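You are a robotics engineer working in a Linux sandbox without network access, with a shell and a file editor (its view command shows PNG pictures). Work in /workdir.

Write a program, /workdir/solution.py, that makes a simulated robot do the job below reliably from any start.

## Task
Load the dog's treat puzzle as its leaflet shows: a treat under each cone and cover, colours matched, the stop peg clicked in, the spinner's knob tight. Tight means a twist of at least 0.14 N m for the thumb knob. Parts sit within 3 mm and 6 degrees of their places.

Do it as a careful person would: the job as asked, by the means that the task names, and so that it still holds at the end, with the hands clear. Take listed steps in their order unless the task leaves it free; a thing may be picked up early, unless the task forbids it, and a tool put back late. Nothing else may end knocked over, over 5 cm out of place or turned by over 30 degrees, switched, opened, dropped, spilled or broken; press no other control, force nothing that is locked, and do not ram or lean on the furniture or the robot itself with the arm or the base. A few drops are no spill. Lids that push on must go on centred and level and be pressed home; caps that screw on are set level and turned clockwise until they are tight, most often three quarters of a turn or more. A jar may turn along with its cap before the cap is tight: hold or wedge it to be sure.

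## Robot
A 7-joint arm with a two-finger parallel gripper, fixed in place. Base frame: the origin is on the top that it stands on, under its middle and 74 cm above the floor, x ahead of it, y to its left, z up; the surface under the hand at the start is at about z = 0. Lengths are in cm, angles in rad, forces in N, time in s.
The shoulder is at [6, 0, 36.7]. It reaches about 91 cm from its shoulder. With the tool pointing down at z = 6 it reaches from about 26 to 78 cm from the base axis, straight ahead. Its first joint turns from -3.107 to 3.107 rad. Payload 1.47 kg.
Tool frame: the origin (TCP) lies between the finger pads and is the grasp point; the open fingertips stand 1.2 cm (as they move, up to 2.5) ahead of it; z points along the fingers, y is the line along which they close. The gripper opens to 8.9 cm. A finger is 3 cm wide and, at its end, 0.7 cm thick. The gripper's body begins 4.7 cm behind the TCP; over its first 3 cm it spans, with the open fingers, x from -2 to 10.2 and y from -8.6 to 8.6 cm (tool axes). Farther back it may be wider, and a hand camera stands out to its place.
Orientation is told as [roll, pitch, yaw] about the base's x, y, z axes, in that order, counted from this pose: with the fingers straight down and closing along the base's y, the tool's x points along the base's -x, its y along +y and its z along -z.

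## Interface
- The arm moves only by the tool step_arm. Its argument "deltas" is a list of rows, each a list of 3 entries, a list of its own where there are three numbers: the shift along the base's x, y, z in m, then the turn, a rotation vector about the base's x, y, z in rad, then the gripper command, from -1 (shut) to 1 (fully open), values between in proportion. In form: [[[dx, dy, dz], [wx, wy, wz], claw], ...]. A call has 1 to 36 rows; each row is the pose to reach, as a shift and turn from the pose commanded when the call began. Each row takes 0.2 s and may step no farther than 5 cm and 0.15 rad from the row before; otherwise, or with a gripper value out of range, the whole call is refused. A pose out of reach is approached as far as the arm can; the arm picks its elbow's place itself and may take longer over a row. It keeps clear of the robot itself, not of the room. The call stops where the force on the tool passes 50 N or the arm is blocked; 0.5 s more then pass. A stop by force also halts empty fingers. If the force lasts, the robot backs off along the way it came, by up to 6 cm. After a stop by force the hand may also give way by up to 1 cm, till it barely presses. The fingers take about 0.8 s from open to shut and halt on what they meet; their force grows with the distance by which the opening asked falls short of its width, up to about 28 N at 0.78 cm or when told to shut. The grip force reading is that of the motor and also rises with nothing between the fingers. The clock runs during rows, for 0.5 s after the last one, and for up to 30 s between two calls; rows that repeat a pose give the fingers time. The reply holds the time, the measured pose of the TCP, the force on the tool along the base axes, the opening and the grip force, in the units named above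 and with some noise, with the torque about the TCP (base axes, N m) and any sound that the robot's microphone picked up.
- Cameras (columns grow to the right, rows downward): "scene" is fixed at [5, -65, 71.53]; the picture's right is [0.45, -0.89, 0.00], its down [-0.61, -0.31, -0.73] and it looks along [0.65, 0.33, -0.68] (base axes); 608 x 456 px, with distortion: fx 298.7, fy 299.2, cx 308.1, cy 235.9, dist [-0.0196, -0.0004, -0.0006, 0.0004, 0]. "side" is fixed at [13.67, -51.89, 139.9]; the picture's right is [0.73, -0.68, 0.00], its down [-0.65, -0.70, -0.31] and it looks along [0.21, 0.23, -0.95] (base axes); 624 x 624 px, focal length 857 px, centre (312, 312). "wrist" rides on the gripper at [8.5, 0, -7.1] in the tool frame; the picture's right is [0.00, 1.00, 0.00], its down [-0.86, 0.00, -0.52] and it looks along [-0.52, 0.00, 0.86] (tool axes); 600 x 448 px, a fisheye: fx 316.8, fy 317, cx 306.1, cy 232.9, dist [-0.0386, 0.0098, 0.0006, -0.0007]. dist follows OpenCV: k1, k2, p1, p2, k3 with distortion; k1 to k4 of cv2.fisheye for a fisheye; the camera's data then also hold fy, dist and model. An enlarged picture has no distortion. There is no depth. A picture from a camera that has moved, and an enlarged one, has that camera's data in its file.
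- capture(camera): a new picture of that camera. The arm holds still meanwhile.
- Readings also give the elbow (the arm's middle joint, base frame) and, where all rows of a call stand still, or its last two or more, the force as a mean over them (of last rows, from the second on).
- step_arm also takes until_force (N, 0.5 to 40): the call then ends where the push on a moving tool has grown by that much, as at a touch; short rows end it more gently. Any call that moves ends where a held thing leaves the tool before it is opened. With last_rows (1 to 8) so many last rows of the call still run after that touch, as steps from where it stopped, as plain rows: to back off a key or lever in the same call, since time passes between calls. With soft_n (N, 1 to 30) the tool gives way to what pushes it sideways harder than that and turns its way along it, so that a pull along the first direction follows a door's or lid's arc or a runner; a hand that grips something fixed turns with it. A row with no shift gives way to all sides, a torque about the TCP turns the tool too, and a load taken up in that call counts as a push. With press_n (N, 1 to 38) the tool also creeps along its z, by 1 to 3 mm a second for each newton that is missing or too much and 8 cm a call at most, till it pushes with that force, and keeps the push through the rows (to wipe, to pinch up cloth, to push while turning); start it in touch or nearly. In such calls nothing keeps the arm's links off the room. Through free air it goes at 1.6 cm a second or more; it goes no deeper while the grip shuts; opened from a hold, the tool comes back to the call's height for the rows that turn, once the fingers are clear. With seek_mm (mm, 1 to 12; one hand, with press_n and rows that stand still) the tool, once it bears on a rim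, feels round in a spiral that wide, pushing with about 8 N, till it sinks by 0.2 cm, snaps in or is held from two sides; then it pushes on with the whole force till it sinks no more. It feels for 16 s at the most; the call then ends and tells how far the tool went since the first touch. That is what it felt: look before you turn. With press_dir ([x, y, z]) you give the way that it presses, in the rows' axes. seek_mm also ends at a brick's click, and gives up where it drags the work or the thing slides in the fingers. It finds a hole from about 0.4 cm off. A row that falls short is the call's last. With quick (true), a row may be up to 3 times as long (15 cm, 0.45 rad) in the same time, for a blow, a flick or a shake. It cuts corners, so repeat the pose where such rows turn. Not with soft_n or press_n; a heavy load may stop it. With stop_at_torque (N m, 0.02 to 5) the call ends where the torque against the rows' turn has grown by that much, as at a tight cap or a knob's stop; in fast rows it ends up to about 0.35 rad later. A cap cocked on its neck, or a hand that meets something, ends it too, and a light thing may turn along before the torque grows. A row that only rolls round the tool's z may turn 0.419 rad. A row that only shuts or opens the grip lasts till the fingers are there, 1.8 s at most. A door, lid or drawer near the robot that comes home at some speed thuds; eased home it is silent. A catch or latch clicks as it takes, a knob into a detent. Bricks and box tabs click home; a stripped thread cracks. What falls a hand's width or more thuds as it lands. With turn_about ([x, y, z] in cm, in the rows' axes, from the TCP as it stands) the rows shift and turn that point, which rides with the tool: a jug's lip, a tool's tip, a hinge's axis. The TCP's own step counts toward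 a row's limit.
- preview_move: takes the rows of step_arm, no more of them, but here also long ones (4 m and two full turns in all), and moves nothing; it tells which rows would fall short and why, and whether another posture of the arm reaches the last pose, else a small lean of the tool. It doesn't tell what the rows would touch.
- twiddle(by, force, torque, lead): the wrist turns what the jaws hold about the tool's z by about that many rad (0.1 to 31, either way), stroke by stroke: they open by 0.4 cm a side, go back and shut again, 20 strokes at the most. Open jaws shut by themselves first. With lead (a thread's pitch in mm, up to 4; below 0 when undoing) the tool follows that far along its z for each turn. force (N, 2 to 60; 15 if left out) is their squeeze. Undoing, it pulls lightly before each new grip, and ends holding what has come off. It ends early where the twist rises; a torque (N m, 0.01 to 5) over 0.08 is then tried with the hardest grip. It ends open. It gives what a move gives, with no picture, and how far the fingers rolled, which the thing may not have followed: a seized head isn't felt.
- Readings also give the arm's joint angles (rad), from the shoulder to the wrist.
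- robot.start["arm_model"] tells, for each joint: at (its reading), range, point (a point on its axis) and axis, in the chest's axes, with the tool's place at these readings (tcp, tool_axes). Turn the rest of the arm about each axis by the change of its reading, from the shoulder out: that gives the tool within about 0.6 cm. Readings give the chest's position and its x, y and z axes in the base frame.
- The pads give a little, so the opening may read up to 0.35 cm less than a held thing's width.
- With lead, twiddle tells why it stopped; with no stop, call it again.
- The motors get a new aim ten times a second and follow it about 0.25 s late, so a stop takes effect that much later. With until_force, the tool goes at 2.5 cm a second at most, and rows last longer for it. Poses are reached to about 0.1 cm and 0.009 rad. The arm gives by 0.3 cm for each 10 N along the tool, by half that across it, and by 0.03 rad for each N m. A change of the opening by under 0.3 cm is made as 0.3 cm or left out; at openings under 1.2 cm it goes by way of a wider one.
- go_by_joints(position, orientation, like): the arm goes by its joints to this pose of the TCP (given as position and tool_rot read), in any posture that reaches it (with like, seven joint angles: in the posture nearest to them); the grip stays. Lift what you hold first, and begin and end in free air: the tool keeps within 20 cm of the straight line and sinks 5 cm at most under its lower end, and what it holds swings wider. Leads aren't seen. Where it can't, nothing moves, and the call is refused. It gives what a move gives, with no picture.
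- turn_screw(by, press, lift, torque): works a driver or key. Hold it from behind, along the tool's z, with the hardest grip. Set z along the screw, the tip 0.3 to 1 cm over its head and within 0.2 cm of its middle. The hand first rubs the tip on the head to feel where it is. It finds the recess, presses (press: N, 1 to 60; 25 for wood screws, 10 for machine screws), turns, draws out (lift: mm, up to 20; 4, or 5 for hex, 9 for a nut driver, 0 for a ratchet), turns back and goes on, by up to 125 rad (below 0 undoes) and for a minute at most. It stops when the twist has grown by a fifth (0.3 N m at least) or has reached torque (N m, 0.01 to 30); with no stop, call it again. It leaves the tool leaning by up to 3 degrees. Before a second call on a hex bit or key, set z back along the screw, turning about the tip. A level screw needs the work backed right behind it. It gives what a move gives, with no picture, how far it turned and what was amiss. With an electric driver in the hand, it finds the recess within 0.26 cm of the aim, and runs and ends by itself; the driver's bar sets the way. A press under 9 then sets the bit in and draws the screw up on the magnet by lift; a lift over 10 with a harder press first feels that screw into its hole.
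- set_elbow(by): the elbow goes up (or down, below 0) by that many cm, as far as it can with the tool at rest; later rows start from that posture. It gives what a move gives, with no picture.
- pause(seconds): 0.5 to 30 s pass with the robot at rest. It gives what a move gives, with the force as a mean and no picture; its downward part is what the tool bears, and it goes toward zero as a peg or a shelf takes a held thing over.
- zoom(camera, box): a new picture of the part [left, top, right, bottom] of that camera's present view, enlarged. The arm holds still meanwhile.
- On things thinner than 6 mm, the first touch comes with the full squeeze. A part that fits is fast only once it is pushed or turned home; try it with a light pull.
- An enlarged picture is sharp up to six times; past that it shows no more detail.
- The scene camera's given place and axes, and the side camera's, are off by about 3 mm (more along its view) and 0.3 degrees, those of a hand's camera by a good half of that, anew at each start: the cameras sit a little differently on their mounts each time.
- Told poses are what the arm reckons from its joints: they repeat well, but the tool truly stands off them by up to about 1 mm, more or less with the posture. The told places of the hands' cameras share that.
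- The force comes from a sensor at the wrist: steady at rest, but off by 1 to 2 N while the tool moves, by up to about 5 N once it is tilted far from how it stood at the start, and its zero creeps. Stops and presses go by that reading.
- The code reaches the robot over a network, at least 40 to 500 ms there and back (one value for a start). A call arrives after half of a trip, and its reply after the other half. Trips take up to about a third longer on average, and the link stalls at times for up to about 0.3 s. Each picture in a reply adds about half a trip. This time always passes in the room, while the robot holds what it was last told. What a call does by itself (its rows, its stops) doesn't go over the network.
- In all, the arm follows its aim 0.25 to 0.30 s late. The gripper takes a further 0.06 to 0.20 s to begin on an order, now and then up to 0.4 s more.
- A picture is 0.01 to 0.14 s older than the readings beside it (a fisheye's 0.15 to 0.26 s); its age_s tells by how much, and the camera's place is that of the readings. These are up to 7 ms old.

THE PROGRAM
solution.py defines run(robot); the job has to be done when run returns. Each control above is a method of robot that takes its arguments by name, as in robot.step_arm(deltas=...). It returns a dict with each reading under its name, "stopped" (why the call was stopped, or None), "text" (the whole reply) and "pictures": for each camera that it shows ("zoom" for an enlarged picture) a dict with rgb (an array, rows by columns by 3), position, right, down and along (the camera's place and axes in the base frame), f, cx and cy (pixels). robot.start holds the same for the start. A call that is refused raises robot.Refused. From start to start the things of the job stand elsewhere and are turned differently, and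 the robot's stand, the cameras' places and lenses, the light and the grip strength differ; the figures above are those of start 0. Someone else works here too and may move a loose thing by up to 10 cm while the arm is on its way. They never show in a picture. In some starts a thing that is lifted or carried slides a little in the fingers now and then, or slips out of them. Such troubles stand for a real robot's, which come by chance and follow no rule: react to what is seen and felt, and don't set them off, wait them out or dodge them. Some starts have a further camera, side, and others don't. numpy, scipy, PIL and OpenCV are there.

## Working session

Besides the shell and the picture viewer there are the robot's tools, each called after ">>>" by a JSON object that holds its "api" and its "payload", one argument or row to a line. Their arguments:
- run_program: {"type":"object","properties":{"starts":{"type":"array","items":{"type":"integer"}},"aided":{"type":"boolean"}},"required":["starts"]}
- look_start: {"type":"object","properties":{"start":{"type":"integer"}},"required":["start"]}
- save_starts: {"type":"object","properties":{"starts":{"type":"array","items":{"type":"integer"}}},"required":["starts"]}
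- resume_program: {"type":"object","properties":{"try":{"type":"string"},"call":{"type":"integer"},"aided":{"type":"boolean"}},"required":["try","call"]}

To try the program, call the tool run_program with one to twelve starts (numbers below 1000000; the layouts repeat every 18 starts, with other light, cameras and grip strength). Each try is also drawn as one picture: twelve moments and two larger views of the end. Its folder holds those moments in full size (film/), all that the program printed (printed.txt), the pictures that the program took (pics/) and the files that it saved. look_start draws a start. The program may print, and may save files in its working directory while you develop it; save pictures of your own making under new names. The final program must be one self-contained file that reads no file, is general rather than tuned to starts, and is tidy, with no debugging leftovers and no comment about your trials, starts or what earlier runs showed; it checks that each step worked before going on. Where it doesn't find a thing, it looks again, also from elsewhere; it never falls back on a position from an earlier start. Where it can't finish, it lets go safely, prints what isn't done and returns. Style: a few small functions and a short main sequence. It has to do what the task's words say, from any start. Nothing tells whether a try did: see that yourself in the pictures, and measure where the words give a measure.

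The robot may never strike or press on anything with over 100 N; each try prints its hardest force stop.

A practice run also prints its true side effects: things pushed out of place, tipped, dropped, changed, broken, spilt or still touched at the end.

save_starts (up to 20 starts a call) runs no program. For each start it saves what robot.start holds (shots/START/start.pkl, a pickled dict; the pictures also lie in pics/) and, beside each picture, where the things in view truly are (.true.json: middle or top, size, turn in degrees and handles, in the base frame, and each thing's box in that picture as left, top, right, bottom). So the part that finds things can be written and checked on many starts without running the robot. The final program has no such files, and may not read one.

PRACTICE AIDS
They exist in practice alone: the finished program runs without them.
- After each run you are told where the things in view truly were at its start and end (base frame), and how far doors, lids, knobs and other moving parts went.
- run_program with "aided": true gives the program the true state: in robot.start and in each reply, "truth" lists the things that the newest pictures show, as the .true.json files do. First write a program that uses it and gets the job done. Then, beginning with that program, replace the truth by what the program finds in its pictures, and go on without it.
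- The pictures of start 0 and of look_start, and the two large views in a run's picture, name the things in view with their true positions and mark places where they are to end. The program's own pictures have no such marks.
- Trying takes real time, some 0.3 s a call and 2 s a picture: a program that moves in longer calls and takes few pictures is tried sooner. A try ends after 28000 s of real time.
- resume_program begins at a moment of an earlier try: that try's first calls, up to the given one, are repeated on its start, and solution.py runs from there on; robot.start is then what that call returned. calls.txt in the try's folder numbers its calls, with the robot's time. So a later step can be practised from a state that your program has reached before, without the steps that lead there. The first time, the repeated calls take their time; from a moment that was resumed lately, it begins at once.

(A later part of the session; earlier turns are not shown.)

```bash
cd /workdir && sed -n 88,140p src/2_vision.py; cat src/3_motion.py
```

```text
            self.scores[colour] = colour_score(self.rgb, self.glare, colour).astype(np.float32)
        return self.scores[colour]

    def shade(self, colour):
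        """The pixels that have this colour."""
        hue, saturation, value = cv2.split(cv2.cvtColor(self.rgb, cv2.COLOR_RGB2HSV))
        hues, saturations = SHADES[colour]
        return (((hue - hues[0]) % 360 <= hues[1] - hues[0] + 25 * self.glare) & (value > 140 * (colour == "white"))
                & (saturations[0] - 0.2 * self.glare <= saturation) & (saturation <= saturations[1]))


def balanced(rgb):
    """The picture, smoothed a little, with its greys made neutral and of a set brightness."""
    image = cv2.GaussianBlur(rgb.astype(np.float32), (0, 0), 0.7)
    pixels = image[::4, ::4].reshape(-1, 3)
    grey = pixels[(np.ptp(pixels, axis=1) < 0.28 * pixels.max(1)) & (pixels.max(1) > 30) & (pixels.max(1) < 235)]
    if len(grey) < 100:
        return image
    return image / np.median(grey / grey.mean(1, keepdims=True), axis=0).astype(np.float32)


def colour_score(rgb, glare, colour):
    """High where the picture has this colour; about 0 on the grey table."""
    hue, saturation, value = cv2.split(cv2.cvtColor(rgb, cv2.COLOR_RGB2HSV))
    if colour == "white":
        return np.log(rgb.min(2) + 20) * 0.6 - saturation
    if colour == "black":  # little darker than the table, but bluer
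        red, blue = np.log(rgb[..., 0] + 8), np.log(rgb[..., 2] + 8)
        return 3.5 * np.clip(blue - red, -0.1, 0.13) - 0.5 * red - np.maximum(saturation - 0.25, 0)
    centre, narrow = HUES[colour]
    if colour == "orange":  # where its red is overexposed, it looks yellower than it is
        hue = hue - np.clip(hue - centre, 0, 28) * glare
    off = np.radians(hue - centre)
    return np.maximum(saturation * value / (value + 12) * (np.cos(off) - narrow * abs(np.sin(off))), 0)


# ---------------------------------------------------------------- fitting outlines

def outline(view, bodies, pose, spacing):
    """Points on the outline of a union of convex bodies as the camera sees it, and the outline's directions there."""
    eye = apply(inv(pose), view.pose[:3, 3])[0]
    ahead = unit(np.vstack(bodies).mean(0) - eye)
    right = unit(np.cross(pose[:3, :3].T @ view.pose[:3, 1], ahead))
    axes = np.column_stack([right, np.cross(ahead, right), ahead])

    def flat(points):
        local = (points - eye) @ axes
        return (1000 * local[:, :2] / np.maximum(local[:, 2:], 0.5)).astype(np.float32)

    rims = [points[cv2.convexHull(flat(points), returnPoints=False).ravel()] for points in bodies]
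    places, directions = [], []
    for rim in rims:
        sides = np.roll(rim, -1, 0) - rim


# ---------------------------------------------------------------- the arm

def tool_pose(point, heading, lean):
    """The tool pointing down with its camera towards `heading`, leaning so that the camera's side rises."""
    return frame(*point, heading, -lean, np.pi)


def posture(pose):
    """A tool pose as the arm sees it: bearing, radius, height, the camera's heading from outward, pitch, roll."""
    x, y = pose[:2, 3] - SHOULDER[:2]
    roll, pitch, heading = Rotation.from_matrix(pose[:3, :3]).as_euler("xyz")
    bearing = np.arctan2(y, x)
    return np.array([bearing, np.hypot(x, y), pose[2, 3], wrap(heading - bearing), pitch, wrap(roll - np.pi)])


def pose_at(posture):
    bearing, radius, height, heading, pitch, roll = posture
    return frame(SHOULDER[0] + radius * np.cos(bearing), SHOULDER[1] + radius * np.sin(bearing), height,
                 heading + bearing, pitch, roll + np.pi)


def offset(start, pose):
    """The shift and the rotation vector from one pose to another, in the base's axes."""
    turn = pose[..., :3, :3] @ np.swapaxes(start[..., :3, :3], -1, -2)
    return pose[..., :3, 3] - start[..., :3, 3], Rotation.from_matrix(turn).as_rotvec()


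def chain(joints):
    """The poses of the seven joints and of the tool, for rows of joint angles."""
    poses = [np.eye(4)]
    for link, axis, angles in zip(LINKS, JOINT_AXES, joints.T):
        step = np.tile(link, (len(angles), 1, 1))
        step[:, :3, :3] = Rotation.from_rotvec(np.outer(angles, axis)).as_matrix()
        poses.append(poses[-1] @ step)
    return np.stack(poses[1:] + [poses[-1] @ TOOL_LINK], 1)


def drawn_to(joints, tools, rounds):
    """The joint angles that these turn into as the tool goes to these poses: the arm moves as little as it can."""
    for _ in range(rounds):
        links = chain(joints)
        axes = (links[:, :7, :3, :3] @ JOINT_AXES[:, :, None])[..., 0]
        effects = np.concatenate([np.cross(axes, links[:, 7:, :3, 3] - links[:, :7, :3, 3]) / 100, axes], -1)
        shift, turn = offset(links[:, 7], tools)
        wanted = np.hstack([shift / 100, turn])[..., None]
        steps = (effects @ np.linalg.solve(effects.swapaxes(1, 2) @ effects + 2e-4 * np.eye(6), wanted))[..., 0]
        joints = joints + steps / np.maximum(2 * abs(steps).max(1, keepdims=True), 1)
    return joints


def easy_joints(tools):
    """Joint angles for these tool poses with the elbow up and the wrist as straight as may be."""
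    seeds = [[bearing, 0.3, 0, 2.2, 0, 0.5 + pitch * np.cos(heading), -heading]
             for bearing, _, _, heading, pitch, _ in map(posture, tools)]
    return drawn_to(np.array(seeds), tools, 8)


def trace(joints, ways):
    """The joint angles along several ways that begin at these angles."""
    path = [np.tile(joints, (len(ways), 1))]
    for row in range(max(map(len, ways))):
        path.append(drawn_to(path[-1], np.array([way[min(row, len(way) - 1)] for way in ways]), 2))
    return [angles[1:len(way) + 1] for way, angles in zip(ways, np.swapaxes(path, 0, 1))]


def leeway(joints, tools):
    """How far these angles are from the joints' ends; 0 where they don't give these tool poses."""
    shift, turn = offset(chain(joints)[:, 7], tools)
    reached = np.linalg.norm(shift, axis=1) + 10 * np.linalg.norm(turn, axis=1) < 0.5
    return reached * np.minimum(joints - JOINT_ENDS[0], JOINT_ENDS[1] - joints).min(1)


def sweep(postures):
    """Poses a row apart on the way through these postures."""
    poses = []
    for start, end in zip(postures, postures[1:]):
        change = end - start
        length = np.linalg.norm(change[:3] * [max(start[1], end[1]), 1, 1])
        turn = np.linalg.norm([change[0] + change[3], change[4], change[5]])
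        rows = int(np.ceil(max(length / 3, turn / 0.12)))
        poses += [pose_at(start + change * (k + 1) / rows) for k in range(rows)]
    return poses


def line(start, goal, step):
    """Poses at most a step apart on the straight way from one pose to another."""
    shift, turn = offset(start, goal)
    rows = int(max(np.linalg.norm(shift) / step, np.linalg.norm(turn) / 0.1)) + 1
    poses = [shifted(start, shift * k / rows) for k in range(1, rows + 1)]
    for k, pose in enumerate(poses, 1):
        pose[:3, :3] = twist([0, 0, 0, *turn * k / rows])[:3, :3] @ start[:3, :3]
    return poses


class Hand:
    """The robot's tool, with its latest readings."""

    def __init__(self, robot):
        self.robot = robot
        self.claw = 1.0
        self.mount = np.eye(4)
        self.heard = ""
        self.unloaded = np.zeros(3)
        self.read(robot.start)

    def read(self, reply):
        self.reply = reply
        self.heard += str(reply.get("heard", ""))
        self.pose = frame(*reply["position"], *reply["tool_rot"][::-1]) @ np.diag([-1.0, 1, -1, 1])
        self.gap = reply["finger_gap"]
        self.posture = posture(self.pose)
        self.joints = np.array(reply["joint angles"])
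        wound = self.joints[4] + self.joints[6]
        self.posture[3] = wrap(self.posture[3] + wound) - wound
        return reply

    def rows(self, poses):
        offsets = (offset(self.pose, pose) for pose in poses)
        return [[(shift / 100).tolist(), turn.tolist(), self.claw] for shift, turn in offsets]

    def follow(self, poses, **options):
        """Go through these poses; tells whether that ran to its end."""
        size = 36 if np.linalg.norm(offset(self.pose, poses[min(len(poses) - 1, 20)])[1]) < 1.2 else 22
        if self.read(self.robot.step_arm(deltas=self.rows(poses[:size]), **options))["stopped"]:
            return False
        return len(poses) <= size or (self.at(poses[size - 1], 1.0) and self.follow(poses[size:], **options))

    def at(self, pose, slack):
        shift, turn = offset(self.pose, pose)
        return np.linalg.norm(shift) < slack and np.linalg.norm(turn) < slack / 10

    def straight(self, goal, step=1.5, **options):
        """Go in a straight line; tells whether the tool got there."""
        return self.follow(line(self.pose, goal, step) + [goal], **options) and self.at(goal, 0.4)

    def weigh(self):
        """Note the force that is read while nothing touches."""
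        self.unloaded = np.array(self.reply["contact_force"])

    def borne(self):
        """The force with which the tool is held up."""
        return self.reply["contact_force"][2] - self.unloaded[2]

    def push(self, force, over=None):
        """Take a step towards pushing down with this force: over that pose, or else with no force sideways."""
        shift = (self.reply["contact_force"] - self.unloaded - [0, 0, force]) * [0.03, 0.03, 0.04]
        if over is not None:
            shift[:2] = over[:2, 3] - self.pose[:2, 3]
        self.follow([shifted(self.pose, np.clip(shift, -0.4, 0.4) * k / 3) for k in (1, 2, 3, 3, 3)])

    def settle(self):
        """Push down lightly and give way sideways until the tool is at rest, then ease off; gives its height at rest."""
        for _ in range(12):
            self.push(6)
            if np.linalg.norm(self.reply["contact_force"] - self.unloaded - [0, 0, 6]) < 1.2:
                break
        height = self.pose[2, 3]
        self.push(2)
        return height

    def pull(self, goal):
        """Rise to a pose, unless something holds the tool back; tells whether it got there."""
        return self.straight(goal, 0.4, until_force=7 + np.clip(self.borne(), 0, 20))

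    def press_home(self, lowest, over=None):
        """Push harder and harder until a snap is heard or the tool is down at that height; then ease off."""
        for force in (*range(6, 48, 3), 47, 47):
            if "snap" not in self.heard and self.pose[2, 3] > lowest:
                self.push(force, over)
        for _ in range(12):
            if self.borne() > 4:
                self.push(max(self.borne() - 8, 1), over)

    def swing(self, pose, joints):
        """Go to a pose by the joints. The tool swings about meanwhile."""
        angles = Rotation.from_matrix(pose[:3, :3] * [-1, 1, -1]).as_euler("xyz")
        self.read(self.robot.go_by_joints(position=pose[:3, 3].tolist(), orientation=angles.tolist(), like=joints.tolist()))

    def set_gap(self, gap):
        self.claw = float(np.clip(2 * gap / FULL_GAP - 1, -1, 1))
        self.follow([self.pose])

    def look(self):
        return self.view(self.robot.capture(camera="wrist"))

    def view(self, reply):
        view = View(reply["pictures"]["wrist"])
        view.pose = view.told @ self.mount
        return view.without(hand_bodies(self.pose, self.gap))
```

```bash
cd /workdir && cat src/4_plan.py
```

```text
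# ---------------------------------------------------------------- planning

LEANS = np.radians([0, 8, -8, 15, -15, 22, -22, 30, -30, 37, 44, 50, 56])
OPEN, LET_GO = 1.5, 0.8  # how much wider than a part the fingers stand to come to it, and to leave it
APPROACH, LIFT = 7.0, 3.5
HEIGHTS = (0, 7, 8.5, 10, 11.5, 13, 15, 18, 24, 31, 38)  # at which the tool may travel
HOLDS = [(0.5, 0, 0.9), (0.5, 0, 0.5), (0.5, 0.7, 0.6), (0.5, -0.7, 0.6),  # on a fallen part: how far up its axis,
         (1.0, 0, 0.6), (1.0, 0, 0.3)]  # and how far the fingertips stand aside and beyond that point
RESTS = [(11.5, -4.5), (9.5, -1.0), (3.0, 1.0), (12.5, 8.0)]  # flat places on the board


def hand_balls(gap):
    """The hand as balls in the tool frame: centres, and radii that hold a safety margin."""
    boxes = zip(finger_boxes(gap) + PALM_BOXES + [CAMERA_BOX], [0, 0.1, 0.4, 0.6] * 2 + [0.8] * 4)
    balls = [(point, margin) for box, margin in boxes for point in box_points(box, 0.75 + 1.5 * margin)]
    return np.array([point for point, _ in balls]), np.array([margin for _, margin in balls])


def grip_on(kind, heading, lean):
    """The tool's pose on a part, in the part's frame. A leaning hand holds with its fingers' lower corners."""
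    aside = min(0.9, 1.5 * abs(lean))
    corner = kind.grip_height - min(0.35, 1.4 * abs(lean))
    height = corner + (1.5 - aside) * np.sin(abs(lean)) + 0.6 * np.cos(lean)
    return tool_pose((0, 0, height), heading, lean) @ frame(np.sign(lean) * aside, 0, 0.6 - tip_reach(kind.width))


def backed(poses, distance):
    """Tool poses drawn back from a grip, between straight up and along the fingers."""
    poses = np.array(poses)
    poses[..., :3, 3] += distance * unit([0, 0, 1] - poses[..., :3, 2])
    return poses


class Scene:
    """What is known to stand on the table."""

    def __init__(self):
        self.board = self.leaflet = None
        self.loose = []
        self.fitted = []  # things in their places, with poses in the board's frame
        self.homes = []  # points of the table on which parts stood at first

    def things(self):
        return self.loose + [Thing(thing.kind, self.board @ thing.pose) for thing in self.fitted]

    def bodies(self, solids):
        return [apply(self.board, solid.points) for solid in solids]

    def lacks(self, kind):
        return sum(thing.kind is kind for thing in self.loose + self.fitted) < kind.count

    def floor(self, kind, point):
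        """The height at which a part stands at this point: on the table, on the board or in a well."""
        spot = apply(inv(self.board), point)[0] * [1, 1, 0]
        if kind is TREAT and np.linalg.norm(spot[:2] - WELLS, axis=1).min() < 1.2:
            return WELL_FLOOR
        return BOARD_TOP if SLAB.distance(spot + [0, 0, 1]) < 0 else 0.0

    def add(self, new):
        """Take note of a loose thing, unless a better sighting speaks against it."""
        twins = [thing for thing in self.loose + self.fitted if thing.kind is new.kind and new.kind.count == 1]
        rivals = twins + [thing for thing in self.loose if apart(thing.pose, new.pose) < 2.2]
        if all(thing.quality <= new.quality and thing not in self.fitted for thing in rivals):
            self.loose = [thing for thing in self.loose if thing not in rivals] + [new]

    def obstacles(self):
        """Poses with their solids, and a margin to keep from them."""
        found = [(np.eye(4), STAND, 0.5)]
        if self.leaflet is not None:
            found += [(self.leaflet @ EASEL_SLOPE, [EASEL_SOLID], 0.3), (self.leaflet, [WALL], 0)]
        elif self.board is not None:
            found.append((self.board, BACKYARD, 0))
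        if self.board is not None:
            found.append((self.board, BOARD_SOLIDS, 0))
        return found + [(thing.pose, thing.kind.solids, 0.2) for thing in self.things()]

    def clearances(self, centres, radii, skip=None):
        """For each set of balls, its distances from the table and from every obstacle, as far as they are small."""
        found = [(centres[..., 2] - radii).min(1)]
        for pose, solids, margin in self.obstacles():
            if skip is None or pose is not skip.pose:
                local = apply(inv(pose), centres)
                corners, border = np.vstack([solid.points for solid in solids]), radii[:, None] + 4
                near = np.all((local > corners.min(0) - border) & (local < corners.max(0) + border), -1)
                distances = np.full(near.shape, np.inf)
                distances[near] = np.min([solid.distance(local[near]) for solid in solids], axis=0)
                found.append((distances - radii).min(1) - margin)
        return np.array(found)

    def room(self, poses, joints, gap, skip=None, load=None):
        """The clearances of the hand, its load and the forearm at these tool poses and joint angles."""
        points, radii = hand_balls(gap)
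        if load:
            points = np.vstack([points, apply(load.pose, load.kind.points[::3])])
            radii = np.pad(radii, (0, len(points) - len(radii)))
        links = chain(joints)
        arm = [apply(poses, [[0, 0, -23]]), apply(links[:, 4], [[0, 0, -back] for back in (0, 9, 18)]), links[:, 3:4, :3, 3]]
        return self.clearances(np.concatenate([apply(poses, points), *arm], 1), np.append(radii, [6, 6.5, 5.5, 6, 8]), skip)

    def costs(self, poses, gap, skip=None, least=0.1):
        """How awkward each tool pose is; infinite where it is out of reach or nearer than `least` to something."""
        poses = np.array(poses)
        joints = easy_joints(poses)
        play = leeway(joints, poses)
        bent_back = np.maximum(0.3 - joints[:, 5], 0) * np.linalg.norm(poses[:, :2, 2], axis=1)  # there the wrist may flip
        costs = joints ** 2 @ [0, 0, 0.4, 0, 0.3, 0, 0.15] + 6 * bent_back + 12 * np.maximum(0.5 - play, 0) ** 2
        reached = play > 0.22
        costs[~reached] = np.inf
        if reached.any():
            room = self.room(poses[reached], joints[reached], gap, skip)
            costs[reached] += np.where(room.min(0) < least, np.inf, (np.maximum(1.3 - room[1:], 0) ** 2).sum(0))
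        return costs

    def pick_costs(self, tools, thing):
        """The cost of coming to a thing with each of these tool poses."""
        stages = [(APPROACH, OPEN), (LIFT, OPEN), (0, OPEN), (0, 0)]
        return sum(self.costs(backed(tools, back), thing.kind.width + slack, thing) for back, slack in stages) / 2.5

    def place_costs(self, places, grip, thing):
        """The cost of letting go of a thing at each of these poses, with the tool at `grip` on it."""
        drops = places[:, 2, 3] - places[:, 2, 3].min()
        return self.costs(places @ grip, thing.kind.width + LET_GO, thing) + 1.5 * drops

    def grasp(self, thing, places, steepest=np.inf, headings=None):
        """The best tool pose on a standing thing from which it can be brought to one of these poses, or None."""
        kind, best, least = thing.kind, None, np.inf
        for lean in LEANS[abs(LEANS) <= steepest]:
            for heading in headings or kind.twists:
                grip, cost = grip_on(kind, heading, lean), 6 * abs(lean) + abs(np.sin(2 * heading))
                if cost < least:
                    tools = thing.pose @ kind.turns @ grip
                    picks = cost + self.pick_costs(tools, thing)
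                    cost = picks.min() + (self.place_costs(places, grip, thing).min() if picks.min() < least else 0)
                    if cost < least:
                        best, least = tools[picks.argmin()], cost
        return best

    def any_grasp(self, thing):
        """A tool pose on a thing, however it lies, from which it can be put down nearest to upright, or None."""
        kind = thing.kind
        leans = np.radians(np.arange(-180, 180, 7.5))
        holds = list(product(kind.twists, HOLDS))
        grips = np.array([[tool_pose((0, 0, kind.grip_height + up), heading, lean) @ frame(aside, 0, depth - tip_reach(kind.width))
                           for heading, (up, aside, depth) in holds] for lean in leans])
        tools = thing.pose @ kind.turns[:, None, None] @ grips
        slope, downward = abs(tools[..., 2, 1]), -tools[..., 2, 2]
        unturned = np.maximum(np.maximum(leans - 1.1, -leans - 0.4), 0)[:, None]
        costs = 8 * unturned + 2 * np.arccos(np.clip(downward, -1, 1)) + 5 * slope + [0.3 * HOLDS.index(hold) for _, hold in holds]
        usable = (slope < slope.min() + 0.15) & (downward > 0.5)
        tools, costs = tools[usable], costs[usable]
        for batch in np.array_split(costs.argsort(), len(costs) // 200 + 1):
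            totals = costs[batch] + self.pick_costs(tools[batch], thing)
            if totals.min() < np.inf:
                return tools[batch[totals.argmin()]]
        return None

    def rest(self, load):
        """A tool pose at which to put the load down on a free and handy place, as near to upright as may be."""
        spots = np.vstack([apply(self.board, [[*spot, BOARD_TOP] for spot in RESTS]), *self.homes])
        upright = np.arctan2(load.pose[0, 2], -load.pose[2, 2])
        gap = load.kind.width + LET_GO
        tools, costs = [], []
        for lean in np.unique(np.clip(upright, -np.arange(0.1, 1.4, 0.12), np.arange(0.1, 1.4, 0.12))):
            tool = tool_pose((0, 0, 0), 0, lean)
            part, fingers = Thing(load.kind, tool @ load.pose), apply(tool, hand_balls(gap)[0])
            lowest = min(np.vstack(part.bodies())[:, 2].min(), fingers[:, 2].min() - 0.25)
            tool = shifted(tool, -np.append(part.middle()[:2], lowest))
            for spot in spots:
                bearing, radius = posture(frame(*spot))[:2]
                for heading in np.arange(-1.8, 1.9, 0.6):
                    tools.append(frame(*spot, bearing + heading) @ tool)
                    costs.append(10 * tilt_of(part.pose) * (1 + spot[2] / 10) + max(0, 28 - radius, radius - 64))
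        tools = np.array(tools)
        points = apply(tools @ load.pose, load.kind.points[::3])
        points[..., 2] = BOARD_TOP + 0.8
        free = self.clearances(points, np.zeros(points.shape[1]))[1:].min(0)
        costs = np.where(free > 0.7, costs + np.maximum(3 - free, 0) + self.costs(tools, gap), np.inf)
        if costs.min() == np.inf:
            raise Trouble(f"there is no place to put the {load.kind.name} down")
        return tools[costs.argmin()]

    def touch_pose(self, point, stances, stroke=(0, 0, 0)):
        """A tool pose that sets the shut fingertips on a point, best side by side along `stroke`, or None.
        A stance is a lean, and how far the tips' middle then stands aside."""
        tools, costs = [], []
        for (lean, aside), turn in product(stances, np.arange(24) * np.pi / 12):
            tools.append(tool_pose(point, np.arctan2(stroke[1], stroke[0]) + turn, lean) @ frame(aside, 0, -tip_reach(0)))
            costs.append(30 * abs(lean) + 5 * abs(tools[-1][:3, 0] @ stroke))
        skip = Thing(None, self.board) if 0 < self.floor(TREAT, point) < BOARD_TOP else None  # they may enter a well
        costs = np.array(costs) + self.costs(tools, 0, skip) + self.costs([raised(tool, 4) for tool in tools], 0)
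        return tools[costs.argmin()] if costs.min() < np.inf else None

    def ways_out(self, thing):
        """Level directions from a thing, those that lead to the most room and into easy reach first; with some
        chance in it, so that a way that failed isn't kept to."""
        middle, angles = thing.middle(), np.arange(12) * np.pi / 6
        ways = np.column_stack([np.cos(angles), np.sin(angles), 0 * angles])
        probes = [*middle[:2], self.floor(PEG, middle) + 0.5] + 3 * ways[:, None] + 2.5 * ways
        free = self.clearances(probes.reshape(-1, 1, 3), np.zeros(1), thing).min(0).reshape(12, 12) > 0.3
        radii = np.linalg.norm((middle + 3 * ways - SHOULDER)[:, :2], axis=1)
        return ways[np.argsort(0.02 * abs(radii - 45) - free.mean(1) + np.random.uniform(0, 0.35, 12))]

    def viewpoint(self, point, distance, gap, heading, best_lean):
        """A tool pose that shows this point from that far or farther, best with this lean and this heading from outward."""
        bearing = np.arctan2(point[1], point[0] - SHOULDER[0])
        turns, leans = np.array(list(product(np.linspace(-2.4, 2.4, 13), np.radians([-10, 0, 15, 30, 45, 60])))).T
        tools = [tool_pose((0, 0, 0), bearing + turn, lean) for turn, lean in zip(turns, leans)]
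        for far in (distance, distance + 10, distance + 20):
            poses = [shifted(tool, point - apply(tool @ CAMERA, [0, 0, far])[0]) for tool in tools]
            costs = self.costs(poses, gap, least=2.0)
            costs += 8 * abs(leans - best_lean) if heading is None else 3 * abs(leans - best_lean) + 2 * abs(turns - heading)
            if costs.min() < np.inf:
                return poses[costs.argmin()]
        return pose_at([np.clip(bearing, -1.5, 1.5), 42, 33, 0, -0.5, 0])

    def route(self, hand, goal, load=None, wound=np.inf, then=()):
        """Poses from the hand to a tool pose, or None: the lowest way that is roomy, or else the roomiest. No joint
        may come to its end on it, nor when the tool goes straight on through the poses `then`. `wound` bounds the
        arm's roll at the end, and every joint's turn in four rows."""
        start, end, tips = hand.posture, posture(goal), np.array([hand.pose, goal])
        outs = (0, 4) if min(start[1], end[1]) < 28 else (0,)  # a step away from the stand before rising
        ways = []
        for out, height, radii in product(outs, HEIGHTS, ((0, 100), (28, 64), (38, 55), (50, 55))):
            ends = np.array([start] * 4 + [end] * 4)
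            ends[1:7, 1] += out * (ends[1:7, 1] < 28)
            ends[2:6, 2] = np.maximum(ends[2:6, 2], height)
            ends[3:5, 1] = np.clip(ends[3:5, 1], *radii)
            ways.append(sweep(ends) + [goal] * 2)
        onward = [pose for stop, next_stop in zip([goal, *then], then) for pose in line(stop, next_stop, 2)]
        least = min(0.12, leeway(hand.joints[None], tips[:1])[0] - 0.02)
        at_tips = self.room(tips, np.vstack([hand.joints, easy_joints(tips[1:])]), hand.gap, load=load).min(0)
        roomiest, most = None, -np.inf
        for way, joints in zip(ways, trace(hand.joints, [way + onward for way in ways])):
            steady = max(4 * abs(np.diff(joints, axis=0)).max(), *abs(joints[-1, [2, 4]])) < wound and abs(joints[-1, 0]) < min(wound + 1.1, 2.8)
            if steady and leeway(joints, np.array(way + onward)).min() > max(least, 0):
                poses, joints = np.array(way), joints[:len(way)]
                room = self.room(poses, joints, hand.gap, load=load).min(0)
                away = np.linalg.norm(poses[:, None, :3, 3] - tips[:, :3, 3], axis=-1)
                spare = (room - np.minimum((at_tips - 0.1 + 0.15 * away).min(1), 1.5)).min()
                if spare > 0:
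                    return way
                if spare > most + 0.1 and room.min() > min(0.2, at_tips.min() - 0.4):
                    roomiest, most = way, spare
        return roomiest
```

```bash
cd /workdir && sed -n 1,290p src/5_job.py
```

```text
# ---------------------------------------------------------------- looking about

SEARCH = [(26, 0), (-26, 0), (0, 0), (24, -18), (-24, -18), (0, -22), (42, 0), (-42, 0), (28, 18), (-28, 18)]  # board frame


class Scout:
    """The hand, what it holds and what its camera has told of the table."""

    def __init__(self, robot):
        self.robot, self.hand, self.scene = robot, Hand(robot), Scene()
        self.load = None  # the held thing, with its pose in the tool frame
        self.lost = {}  # where a kind of part went missing
        self.troubles = 0  # since the last step that was finished

    def grips(self, kind):
        return kind.width - kind.squeeze + 0.08 < self.hand.gap < kind.width + 0.5 and self.hand.reply["grasp_force"] > 1.5

    def feel_load(self):
        if self.load and not self.grips(self.load.kind):
            kind, self.load = self.load.kind, None
            self.lost[kind] = self.hand.pose[:3, 3]
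            raise Trouble(f"the {kind.name} slipped out of the fingers")

    def travel(self, goal, *then):
        """Go to a tool pose so that the arm can go straight on through the poses `then`. Where that doesn't work,
        raise the elbow, and after that change the arm's whole posture."""
        hand = self.hand
        for attempt, wound in enumerate((1.45, 2.6 if self.load else 1.45, 2.7, np.inf)):
            if attempt == 1:
                hand.read(self.robot.set_elbow(by=40))
            elif attempt > 1:
                self.regroup(goal)
            if way := self.scene.route(hand, goal, self.load, wound, then):
                hand.follow(way)
            self.feel_load()
            if way and hand.at(goal, 0.6):
                return
        raise Trouble("the arm did not get to its goal")

    def regroup(self, goal):
        """Go high up, and there into the posture from which the arm comes down to this goal with ease."""
        hand, scene = self.hand, self.scene
        above = [0 if scene.board is None else posture(scene.board)[0], 42, 35]
        turns = product((hand.posture[3], 0, -1.5, 1.5), (hand.posture[4], 0), [0])
        ways = (scene.route(hand, pose_at([*above, *turn]), self.load) for turn in turns)
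        if (way := next(filter(None, ways), None)) and hand.follow(way) and hand.at(way[-1], 3):
            rise = sweep([posture(goal), np.append(above, posture(goal)[3:])]) or [goal]
            hand.swing(rise[-1], trace(easy_joints(goal[None])[0], [rise])[0][-1])
        self.feel_load()

    def look_at(self, point, distance, heading=0.0, lean=0.45):
        self.travel(self.scene.viewpoint(point, distance, self.hand.gap, heading, lean))
        return self.hand.look()

    def on_board(self, spots):
        return list(apply(self.scene.board, [[*spot, BOARD_TOP] for spot in spots]))

    def find_the_board(self, views, bearings):
        """Find the board in these pictures, or else from high up at these bearings."""
        while views or bearings:
            if not views:
                self.travel(pose_at([bearings.pop(0), 42, 33, 0, -0.5, 0]))
                views = [self.hand.look()]
            board = find_board(views.pop(0))
            if board is not None:
                self.scene.board = board
                return
        raise Trouble("the board was not found")

    def survey(self):
        """Find the board, the leaflet and the parts, and how the camera sits on the hand."""
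        hand, scene, start = self.hand, self.scene, self.robot.start
        views = [View(start["pictures"]["scene"]), hand.view(start)]
        hand.straight(raised(hand.pose, max(0, 33 - hand.pose[2, 3])))
        self.find_the_board(views, [hand.posture[0], 0, -0.6, 0.6])
        views = [self.look_at(point, 40) for point in self.on_board([(0, 3), (27, 0), (-27, 0)])]
        scene.board = fit(views, BOARD_MODEL, scene.board, ON_TABLE, (1.5, 0.8, 0.4)).pose
        scene.leaflet = find_leaflet(views, scene.board).pose
        close = [self.look_at(self.on_board([(0, 0)])[0], 24, heading, 0) for heading in (-1.6, 0, 1.6)]
        hand.mount, scene.board = calibrate(close, scene.board)
        for view in views:
            view.pose = view.told @ hand.mount
            self.notice(view)
        for heading, point in product((-1.2, 1.2), self.on_board(SEARCH[:2])):
            if any(scene.lacks(kind) for kind in KINDS):
                self.notice(self.look_at(point, 32, heading, 0.15))
        scene.homes = [thing.pose[:3, 3] for thing in scene.loose]

    def notice(self, view):
        """Bring the list of things that stand on the table up to date with a picture."""
        scene = self.scene
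        fixed = scene.bodies(BOARD_SOLIDS) + [STAND[0].points, apply(scene.leaflet, EASEL)]
        fixed += [body for thing in scene.things() if thing.pose[2, 3] > 0.5 for body in thing.bodies()]
        covered = view.hidden | view.paint(fixed, 0.2)

        def plain(kind, pose):
            pixels = view.project(apply(pose, kind.points))
            return np.mean(view.lookup(covered, pixels, True)) < 0.2 and view.scale(pose[:3, 3]) > 5.5

        scene.loose = [thing for thing in scene.loose
                       if not plain(thing.kind, thing.pose) or has_colour(view, thing.kind, thing.pose)]
        for kind in KINDS:
            for found in detect(view, kind, covered):
                x, y, _ = apply(inv(scene.board), found.pose[:3, 3])[0]
                if abs(x) < 58 and abs(y) < 40 and plain(kind, found.pose):
                    scene.add(Thing(kind, found.pose, (0.15 - found.error) * min(view.scale(found.pose[:3, 3]), 8)))

    def inspect(self, kind, point):
        """Look from three sides for a part near this point, however it lies."""
        hand, scene, point = self.hand, self.scene, np.append(point[:2], 2.0)
        self.travel(raised(hand.pose, 1))
        hand.set_gap(FULL_GAP)
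        known = [body for thing in scene.things() if thing.kind is kind for body in thing.bodies()]
        views = [self.look_at(point, 26, heading, lean) for heading, lean in ((-1.2, 0.1), (1.2, 0.1), (0, 1.0))]
        for view in views:
            self.notice(view)
        known += [body for thing in scene.things() if thing.kind is not kind and not thing.in_a_well() for body in thing.bodies()]
        fixed = scene.bodies(RAILS if kind in COVERS else RING_SOLIDS.get(kind.colour, []))
        views = [view.without(known + [apply(scene.leaflet, EASEL)], 0.2).without(fixed, 0) for view in views]
        nooks = [scene.board @ nook for nook in NOOKS.get(kind, []) if apart(scene.board @ nook, frame(*point)) < 20]
        pose = find_anyhow(views, kind, point, scene.floor, nooks)
        if pose is not None:
            scene.add(Thing(kind, pose, SURE))

    def locate(self, kind):
        """The loose parts of this kind, the best seen first; looks about until none is missing."""
        points = self.on_board(SEARCH)
        if kind in self.lost:
            last_seen = self.lost.pop(kind)
            points = [last_seen] + sorted(points, key=lambda point: np.linalg.norm(point - last_seen))
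            self.inspect(kind, points.pop(0))
        while self.scene.lacks(kind):
            if not points:
                raise Trouble(f"a {kind.name} was not found")
            self.inspect(kind, points.pop(0))
        return sorted((thing for thing in self.scene.loose if thing.kind is kind), key=lambda thing: -thing.quality)

    def miss(self, thing):
        self.scene.loose = [other for other in self.scene.loose if other is not thing]
        self.lost[thing.kind] = thing.middle()

    def measure(self, view, thing, share=0.0):
        """The pose of a thing in a close view, or None if it isn't about where it should be, or less than this
        share of its outline is seen."""
        kind, eye, scene = thing.kind, view.pose[:3, 3], self.scene
        others = [other for other in scene.things() if np.linalg.norm(offset(other.pose, thing.pose)[0]) > 1]
        confusing = [body for other in others for body in other.bodies()
                     if other.kind is kind or np.linalg.norm(other.middle() - eye) < np.linalg.norm(thing.middle() - eye)]
        on_board = scene.floor(kind, thing.pose[:3, 3]) > 0
        view = view.without(confusing + scene.bodies(RAILS + ([] if on_board else [SLAB])))
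        rim = BOARD_TOP * (on_board and tilt_of(thing.pose) < UPRIGHT)
        ring = scene.bodies(solid for solid in RING_SOLIDS.get(kind.colour, []) if apart(scene.board @ frame(*solid.at), thing.pose) < 2)
        turns = (0, np.pi / 2) if kind in COVERS and thing.quality < SURE else (0,)
        found = min((fit_part([view], kind, thing.pose @ frame(yaw=turn), rim, ring) for turn in turns),
                    key=lambda found: found.error)
        cocked = ring and found.share < 0.88 and apart(fit_part([view.without(ring, 0)], kind, thing.pose).pose, thing.pose) > 0.38
        return found.pose if found.shows(kind) and found.share > share and has_colour(view, kind, found.pose) and not cocked else None

    def check_board(self, view, part):
        """Place the board anew by a close view that also shows this part; finds it again if it has been moved."""
        view = view.without([body for thing in [*self.scene.things(), part] for body in thing.bodies()])
        found = fit([view], BOARD_MODEL, self.scene.board, (0.3, 0.3, 0.03, 0, 0, 0.015), (0.8, 0.4, 0.2, 0.12))
        if found.share > 0.5 and found.hits > 30:
            self.scene.board = frame(*found.pose[:2, 3], 0, yaw_of(found.pose))
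            return True
        self.find_the_board([], [posture(self.scene.board)[0] + turn for turn in (0, 0.4, -0.4)])
        return False

    def sight(self, goal, share=0.0):
        """The pose of a part that stands at or near its goal, or None if three close looks don't show it."""
        if self.hand.gap < 3:
            self.hand.set_gap(3.5)
        for heading in (None, 1.6, -1.6):
            point = apply(self.scene.board, goal.middle())[0]
            view = self.look_at(point, 20, heading, 0 if goal.kind in CONES else 0.5)
            if self.check_board(view, Thing(goal.kind, self.scene.board @ goal.pose)):
                seen = self.measure(view, Thing(goal.kind, self.scene.board @ goal.pose, SURE), share)
                if seen is not None:
                    return seen
        return None

    def confirm(self, goal, slack=None):
        """See that a part sits at its goal; gives its pose."""
        seen, wanted = self.sight(goal), self.scene.board @ goal.pose
        if seen is None:
            self.miss(Thing(goal.kind, wanted))
        elif np.any(np.abs([*(inv(wanted) @ seen)[:2, 3], yaw_of(inv(wanted) @ seen)]) > (slack or goal.kind.slack)):
            self.scene.add(Thing(goal.kind, seen, SURE))
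        else:
            return seen
        raise Trouble(f"the {goal.kind.name} is not in its place")

    def review(self):
        """Look again at the fitted parts that lie open, and strike out those that have been disturbed; tells
        whether all was well."""
        scene, count = self.scene, len(self.scene.fitted)
        for goal in list(scene.fitted):
            if goal.kind is not TREAT or sum(apart(scene.board @ goal.pose, thing.pose) < 3 for thing in scene.things()) == 1:
                scene.fitted.remove(goal)
                with suppress(Trouble):
                    self.confirm(goal)
                    scene.fitted.append(goal)
        return len(scene.fitted) == count

    def started(self, goal, reach=(0.7, 0.7)):
        """The loose part that already stands at this goal, within that reach along the board's x and y, or None."""
        if self.scene.lacks(goal.kind) and (seen := self.sight(goal, 0.92)) is not None:
            self.scene.add(Thing(goal.kind, seen, SURE))
            self.lost.pop(goal.kind, None)
        for thing in self.locate(goal.kind):
            spot = apply(inv(self.scene.board @ goal.pose), thing.pose[:3, 3])[0]
            if tilt_of(thing.pose) < UPRIGHT and np.all(abs(spot[:2]) < reach):
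                return thing
        return None


# ---------------------------------------------------------------- handling

ASIDES = [(0, 0, 0)] + [radius * frame(yaw=np.radians(first + turn))[:3, 0]  # where a hole is felt for
                        for radius, first in ((0.18, 0), (0.32, 30)) for turn in (0, 180, 60, 240, 120, 300)]


class Worker(Scout):
    def reach_for(self, thing, grasp, *places):
        """Put the open fingers round a thing that is to go straight on through these poses; tells whether that
        worked, and else backs off."""
        if grasp is None:
            self.miss(thing)
            raise Trouble(f"there is no way to grip the {thing.kind.name}")
        hand, planned, grip = self.hand, thing.pose, inv(thing.pose) @ grasp
        hand.set_gap(thing.kind.width + OPEN)
        self.travel(backed(grasp, APPROACH), grasp, *(place @ grip for place in places))
        seen = self.measure(hand.look(), thing)
        if seen is None:
            self.miss(thing)
            return False
        thing.pose, thing.quality = seen, SURE
        if apart(planned, seen) > 1.2 or np.linalg.norm(offset(planned, seen)[1]) > 0.3:
            return False
        grasp = seen @ grip
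        hand.straight(backed(grasp, 4.5))
        hand.weigh()
        if hand.straight(grasp, 0.5, until_force=4):
            return True
        hand.straight(backed(grasp, APPROACH))
        self.miss(thing)
        return False

    def grip(self, thing, grasp):
        """Close the fingers on a thing; tells whether they hold it, and else backs off."""
        hand, kind, planned = self.hand, thing.kind, thing.pose
        if not self.reach_for(thing, grasp):
            return False
        hand.set_gap(kind.width - kind.squeeze)
        if not self.grips(kind):
            hand.set_gap(kind.width + OPEN)
            hand.straight(backed(hand.pose, APPROACH))
            self.miss(thing)
            return False
        self.load = Thing(kind, inv(grasp) @ planned)  # the fingers centre it between them
        self.load.pose[[0, 2], 3] = (inv(hand.pose) @ thing.pose)[[0, 2], 3]
        self.scene.loose.remove(thing)
        return True

    def lift(self, goal):
        """Lift the load to this tool pose; it is let go if it sticks or slips."""
        if not self.hand.pull(goal) or not self.grips(self.load.kind):
            self.miss(self.let_go())

    def pick(self, thing, grasp):
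        """Take a thing up: along its own axis if it may stand in a hole or on the post."""
        if self.grip(thing, grasp):
            on_board = self.scene.floor(thing.kind, thing.middle()) > 0
            axis = thing.pose[:3, 2] if tilt_of(thing.pose) < 0.8 else np.array([0, 0, 1])
            self.lift(shifted(self.hand.pose, LIFT * axis) if on_board else backed(self.hand.pose, LIFT))
        return self.load is not None

    def poke(self, point, stroke):
        """Set the shut fingertips at a point and push along a level stroke; tells whether there was room for that."""
        hand, tool = self.hand, self.scene.touch_pose(point, [(lean, 0) for lean in LEANS[::2]], unit(stroke))
        if tool is not None:
            hand.set_gap(0)
            self.travel(raised(tool, 4), tool, shifted(tool, stroke))
            if hand.straight(tool, 0.3, until_force=3):
                hand.straight(shifted(tool, stroke), 0.15, until_force=3)
            hand.straight(raised(hand.pose, 5))
        return tool is not None
```

```bash
cd /workdir && sed -n 290,570p src/5_job.py; cat tools/t_tre.py; cat tools/t_final.py
```

```text
    def shove(self, thing):
        """Push a thing that can't be gripped where it lies towards more room."""
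        middle = thing.middle()
        for way, height in product(self.scene.ways_out(thing), (-0.3, 0.3, 0.8)):
            behind = ((np.vstack(thing.bodies()) - middle) @ way).min() - 1.3
            if self.poke(middle + behind * way + [0, 0, height], 3.2 * way):
                break
        self.miss(thing)

    def bring(self, places, hover):
        """Hold the load over the handiest of these poses on the board, lined up by eye; gives the tool's pose for it."""
        hand, scene = self.hand, self.scene
        for _ in range(4):
            costs = scene.place_costs(scene.board @ places, inv(self.load.pose), self.load)
            if costs.min() == np.inf:
                return None
            place = places[costs.argmin()]
            tool = scene.board @ place @ inv(self.load.pose)
            self.travel(raised(tool, hover), tool)
            self.check_board(hand.look(), Thing(self.load.kind, hand.pose @ self.load.pose))
            tool = scene.board @ place @ inv(self.load.pose)
            if hand.at(raised(tool, hover), 0.6):
                return tool
        raise Trouble(f"the {self.load.kind.name} could not be lined up")

    def fetch(self, kind, poses, hover=2.5, steepest=np.inf):
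        """Take a part and hold it over one of these poses. One that has fallen over, or that can't be gripped as it
        must be, is first stood on a handier place."""
        scene = self.scene
        places = (np.array(poses)[:, None] @ kind.turns).reshape(-1, 4, 4)
        for _ in range(8):
            if self.load:
                self.put_aside()
                if self.troubles and not self.review():
                    raise Trouble("a part that was in its place has been disturbed")
            things = [thing for thing in self.locate(kind) if not thing.in_a_well()]
            things = [thing for thing in things if scene.floor(kind, thing.middle())] or things  # strays on the board first
            grasps = ((thing, scene.grasp(thing, scene.board @ places, steepest)) for thing in things if tilt_of(thing.pose) < UPRIGHT)
            thing, grasp = next(((thing, grasp) for thing, grasp in grasps if grasp is not None), (things[0], None))
            if grasp is not None:
                if self.pick(thing, grasp) and (tool := self.bring(places, hover)) is not None:
                    return tool
            elif (grasp := scene.any_grasp(thing)) is not None:
                self.pick(thing, grasp)
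            else:
                self.shove(thing)
        raise Trouble(f"the {kind.name} could not be picked up")

    def insert(self, tool, start, rim, depth):
        """Feel the load into its hole or onto its post. It is in once it is `depth` lower than where it bears on the
        rim, which is `rim` over its seat, or more if it has slid in the fingers."""
        hand = self.hand
        for aside in ASIDES:
            rim = max(rim, self.lower(shifted(tool, aside), start))
            height = hand.settle() - tool[2, 3]
            self.feel_load()
            if height < rim - depth:
                return
            hand.pull(raised(hand.pose, max(start - height, 0.5)))
        raise Trouble(f"the {self.load.kind.name} did not go down to its seat")

    def lower(self, tool, start=1.2, end=-0.3):
        """Bring the tool down until it touches; gives its height over that pose."""
        hand = self.hand
        hand.straight(raised(tool, min(start, hand.pose[2, 3] - tool[2, 3])), 1.0)
        self.feel_load()
        hand.weigh()
        hand.straight(raised(tool, end), 0.15, until_force=3)
        self.feel_load()
        return hand.pose[2, 3] - tool[2, 3]

    def let_go(self):
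        """Open the fingers and lift them clear; gives the thing as it was left."""
        hand, kind = self.hand, self.load.kind
        thing = Thing(kind, hand.pose @ self.load.pose, SURE)
        hand.set_gap(kind.width + LET_GO)
        self.load = None
        hand.straight(raised(hand.pose, 5))
        return thing

    def set_down(self, tool):
        """Put the load on a flat place; gives it as it was left."""
        self.lower(tool, end=-0.5)
        thing = self.let_go()
        if tilt_of(thing.pose) < UPRIGHT:
            point = thing.middle()
            thing.pose = frame(*point[:2], self.scene.floor(thing.kind, point), yaw_of(thing.pose))
            self.scene.loose.append(thing)
        else:
            self.miss(thing)
        return thing

    def put_aside(self):
        tool = self.scene.rest(self.load)
        self.travel(raised(tool, 2.5), tool)
        self.set_down(tool)

    def free_the_hand(self):
        """Put down what the hand still holds."""
        if self.load:
            self.lift(raised(self.hand.pose, LIFT))
        if self.load:
            self.put_aside()

    def touch(self, tool):
        """Set the shut fingertips down softly at this pose; gives their height over it."""
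        hand = self.hand
        hand.set_gap(0)
        self.travel(raised(tool, 4), tool)
        hand.straight(raised(tool, 1.8))
        hand.straight(raised(tool, 0.7), 0.15, until_force=2)
        hand.weigh()
        if hand.at(raised(tool, 0.7), 0.2):
            hand.straight(raised(tool, -0.3), 0.028, until_force=1.5)
        return hand.pose[2, 3] - tool[2, 3]


# ---------------------------------------------------------------- the steps

DROPS = (1.6, 1.9, 2.2, 2.5, 2.8, 3.1, 3.8)  # from which a treat may fall into its well
IN_A_WELL = [(lean, 1.2 * lean) for lean in (0, -0.07, -0.14, -0.2, -0.27)]  # stances of the shut fingers
ON_THE_PEG = [(lean, 1.4 * np.sign(lean)) for lean in (0, -0.25, 0.25, -0.5, 0.5)]


def drop_treat(worker, goal):
    """Let a treat go as deep in its well as the fingers allow, and draw it to the middle with their tips."""
    hand, scene = worker.hand, worker.scene
    if fallen_in := worker.started(goal):
        scene.loose.remove(fallen_in)
    else:
        worker.lower(worker.fetch(TREAT, [raised(goal.pose, drop) for drop in DROPS], 3.0), end=0)
        worker.let_go()
    for _ in range(4):
        seen, well = worker.confirm(goal, 0.9), scene.board @ goal.pose
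        stroke = unit(well[:3, 3] - seen[:3, 3]) * min(apart(seen, well), 0.4)
        top = well[:3, 3] + [0, 0, TREAT.height]
        if apart(seen, well) < 0.2 or (tool := scene.touch_pose(top - stroke / 2, IN_A_WELL, unit(stroke))) is None:
            return
        if worker.touch(tool) < 0.2:
            hand.push(3)
            hand.follow([shifted(hand.pose, stroke * k / 5) for k in (1, 2, 3, 4, 5, 5)])
        hand.straight(raised(hand.pose, 5))


def slide_cover(worker, goal):
    """Lay a cover before the channel's mouth and push it in, loose between the fingers so that the rails guide it."""
    hand, scene, kind = worker.hand, worker.scene, goal.kind
    thing = (worker.started(goal, (MOUTH[0] - 1.5 - goal.pose[0, 3], 0.5))
             or worker.set_down(worker.fetch(kind, [frame(*MOUTH, BOARD_TOP)])))
    slots = scene.board @ goal.pose @ kind.turns
    slot = min(slots, key=lambda slot: abs(wrap(yaw_of(slot) - yaw_of(thing.pose))))
    if not worker.reach_for(thing, scene.grasp(thing, slots, headings=[np.pi / 2]), slot, raised(slot, 5)):
        raise Trouble(f"the {kind.name} could not be reached")
    hand.set_gap(kind.width + 0.5)
    play = unit(slot[:3, 3] - thing.pose[:3, 3]) * (hand.gap - 2.12) / 2
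    hand.straight(shifted(slot @ inv(thing.pose) @ hand.pose, play), 0.5, until_force=3)
    hand.set_gap(kind.width + 1.3)
    hand.straight(raised(hand.pose, 5))
    scene.loose.remove(thing)
    worker.confirm(goal)


def press_peg(worker, peg):
    """Press on the top of a peg that stands at its hole; tells whether it is then home."""
    hand, scene = worker.hand, worker.scene
    scene.loose.remove(peg)
    home = frame(*peg.pose[:2, 3], PEG_FLOOR)
    tool, height = scene.touch_pose(raised(home, PEG.height)[:3, 3], ON_THE_PEG), 0.4
    if tool is not None:
        if worker.touch(tool) < 0.7:
            hand.press_home(tool[2, 3] - 0.2, hand.pose)
        height = hand.pose[2, 3] - tool[2, 3]
        hand.straight(raised(hand.pose, 5))
    if "snap" in hand.heard or height < 0.15:
        return True
    scene.loose.append(Thing(PEG, raised(home, height), SURE))
    return False


def click_peg(worker, goal):
    """Feel the peg into its hole and press it until it snaps in: on its top, if the grip isn't firm enough."""
    hand = worker.hand
    if "snap" not in hand.heard and not ((peg := worker.started(goal)) and press_peg(worker, peg)):
        tool = worker.fetch(PEG, [goal.pose], 3.2)
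        worker.insert(tool, 2.1, 1.1, 0.22)
        hand.press_home(tool[2, 3] + 0.1)
        worker.let_go()
        if "snap" not in hand.heard:
            worker.lost[PEG] = hand.pose[:3, 3]
            raise Trouble("the stop peg has not clicked in")
    worker.confirm(goal)


def seat_cone(worker, goal):
    """Stand a cone in its ring."""
    if fallen_in := worker.started(goal, 0.4):
        worker.scene.loose.remove(fallen_in)
    else:
        worker.insert(worker.fetch(goal.kind, [goal.pose], 2.8), 1.7, 0.75, 0.4)
        worker.let_go()
    worker.confirm(goal)


def set_spinner(worker, goal):
    """Put the spinner on its post; if it is there already, push it round by an end until it lies along the board."""
    if spinner := worker.started(goal, 0.4):
        turn = np.clip(wrap(yaw_of(worker.scene.board) - yaw_of(spinner.pose), np.pi), -0.5, 0.5)
        for end in (1, -1):
            way = np.sign(turn) * end * spinner.pose[:3, 1]
            if worker.poke(apply(spinner.pose, [4.6 * end, 0, 0.9])[0] - 3.3 * way, (0.5 + 4.6 * np.sin(abs(turn))) * way):
                break
        worker.scene.loose.remove(spinner)
    else:
        worker.insert(worker.fetch(BONE, [goal.pose], 4.5), 3.4, 1.6, 0.8)
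        worker.let_go()
    worker.confirm(goal)


def screw_knob(worker, goal):
    """Set the knob on the thread and turn it until the twist asked for is reached."""
    hand, scene = worker.hand, worker.scene
    if not (knob := worker.started(goal)):
        tool = worker.fetch(KNOB, [goal.pose], 3.2, steepest=0)
    elif worker.grip(knob, scene.grasp(knob, knob.pose[None], steepest=0)):
        tool = shifted(hand.pose, (scene.board @ goal.pose - knob.pose)[:3, 3])
    else:
        raise Trouble("the thumb knob could not be gripped again")
    worker.insert(tool, 2.0, 1.05, 0.2)
    for _ in range(5):
        stop = hand.read(worker.robot.twiddle(by=31, lead=1.25, torque=0.18))["stopped"]
        if stop:
            break
    tight = "torque asked for" in str(stop) and hand.pose[2, 3] < tool[2, 3] + 0.7
    thing = worker.let_go()
    if not tight:
        worker.miss(thing)
        raise Trouble("the thumb knob did not get tight")
    worker.confirm(goal)


STEPS = [(drop_treat, Thing(TREAT, frame(*well, WELL_FLOOR))) for well in WELLS]
STEPS += [(slide_cover, Thing(kind, frame(*SLOTS[kind.colour], BOARD_TOP))) for kind in COVERS]
STEPS += [(click_peg, Thing(PEG, frame(*PEG_HOLE, PEG_FLOOR)))]
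STEPS += [(seat_cone, Thing(kind, frame(*RINGS[kind.colour], BOARD_TOP))) for kind in CONES]
STEPS += [(set_spinner, Thing(BONE, frame(*POST, BOARD_TOP))), (screw_knob, Thing(KNOB, frame(*POST, POST_SHOULDER)))]


def steps_left(worker):
    return [(action, goal) for action, goal in STEPS if goal not in worker.scene.fitted]


def next_step(worker):
    """Do the first step that is left. After trouble, and at the end, look over what has been done."""
    action, goal = steps_left(worker)[0]
    worker.free_the_hand()
    action(worker, goal)
    worker.scene.fitted.append(goal)
    if worker.troubles or not steps_left(worker):
        worker.review()
    worker.troubles = 0


def run(robot):
    worker = Worker(robot)
    for _ in range(len(STEPS) + 30):
        try:
            if not worker.scene.homes:
                worker.survey()
            elif steps_left(worker) and worker.troubles < 7:
                next_step(worker)
        except (Trouble, robot.Refused) as trouble:
            print(f"Trouble: {trouble}.")
            worker.troubles += 1
    with suppress(Trouble, robot.Refused):
        worker.free_the_hand()
        worker.hand.straight(raised(worker.hand.pose, 8))
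    if steps := steps_left(worker):
        print(f"Not done: {', '.join(goal.kind.name for _, goal in steps)}.")
from vw import *
import re
rows=[]
for r in sorted(sum((glob.glob(f'/workdir/runs/{r}*') for r in sys.argv[1:]),[])):
    F={int(f[-7:-4]):pickle.load(open(f,'rb')) for f in sorted(glob.glob(r+'/v*.pkl'))}
    D=[d for d in F.values() if d['board'] is not None and 1<=len(d['fitted'])<=5 and any('board' in t['name'] for t in d['truth'])]
    b=[t for t in D[-1]['truth'] if 'board' in t['name']][0]
    y0=np.radians(b['yaw']); yaw=y0+np.clip(np.median([wrap(yaw_of(d['board'])-y0) for d in D]),-.0087,.0087); B=frame(*b['centre'][:2],0,yaw)
    for l in open(r+'/log.txt'):
        m=re.match(r'\[(\d+)\] confirm: seen \[(.*?)\] RESULT treat',l)
        if m and int(m[1]) in F and len(F[int(m[1])]['fitted'])<=5:
            d=F[int(m[1])]; v=view_of(d); seen=np.array(m[2].split(),float); aim=apply(inv(B),apply(v.pose,[0,0,20])[0])[0]
            k=np.linalg.norm(np.array(WELLS)-aim[:2],axis=1).argmin()
            p=min((apply(inv(B),t['centre'])[0] for t in d['truth'] if 'treat' in t['name']),key=lambda p:np.linalg.norm(p[:2]-WELLS[k]))
            rows.append((r[-11:],int(m[1]),k,seen,p[:2]-WELLS[k],inv(B)@v.pose))
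pickle.dump(rows,open('/tmp/tre.pkl','wb'))
E=np.array([s-t for _,_,_,s,t,_ in rows]); C=np.array([c for *_,c in rows]); K=np.array([r[2] for r in rows])
R=unit(C[:,:2,0]); U=R[:,::-1]*[-1,1]; L=np.column_stack([(E*R).sum(1),(E*U).sum(1)])
print(len(E),'board frame',E.mean(0),E.std(0),'cam frame',L.mean(0),L.std(0))
for k in range(5): print(k,E[K==k].mean(0),E[K==k].std(0),L[K==k].mean(0))
runs=np.array([r[0] for r in rows]); print('within run',np.vstack([E[runs==r]-E[runs==r].mean(0) for r in set(runs)]).std(0))
for r,e,l in zip(rows,E,L):
    if np.linalg.norm(e)>.17: print(r[:5],e,l,r[5][2,2].round(2))
from vw import *
import re
out=[]
for r in sorted(sum((glob.glob(f'/workdir/runs/{r}*') for r in sys.argv[1:]),[])):
    D=[pickle.load(open(f,'rb')) for f in sorted(glob.glob(r+'/v*.pkl'))]
    D=[d for d in D if d['board'] is not None and 1<=len(d['fitted'])<=5 and any('board' in t['name'] for t in d['truth'])]
    b=[t for t in D[-1]['truth'] if 'board' in t['name']][0]
    y0=np.radians(b['yaw']); yaw=y0+np.clip(np.median([wrap(yaw_of(d['board'])-y0) for d in D]),-.0087,.0087); B=frame(*b['centre'][:2],0,yaw)
    T={}
    for d in D:
        for t in d['truth']:
            if 'treat' in t['name']:
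                p=apply(inv(B),t['centre'])[0]; k=np.linalg.norm(np.array(WELLS)-p[:2],axis=1).argmin()
                if np.linalg.norm(p[:2]-WELLS[k])<.8 and p[2]<1.9: T[k]=p[:2]-WELLS[k]
    out+=[(k,*v) for k,v in T.items()]
    big=[(k,v) for k,v in T.items() if np.linalg.norm(v)>.24]
    if big: print(r[-11:],big)
out=np.array(out); n=np.linalg.norm(out[:,1:],axis=1); print(len(n),np.percentile(n,[50,80,90,95,99,100]))
for k in range(5): print(k,out[out[:,0]==k,1:].mean(0),out[out[:,0]==k,1:].std(0))
```

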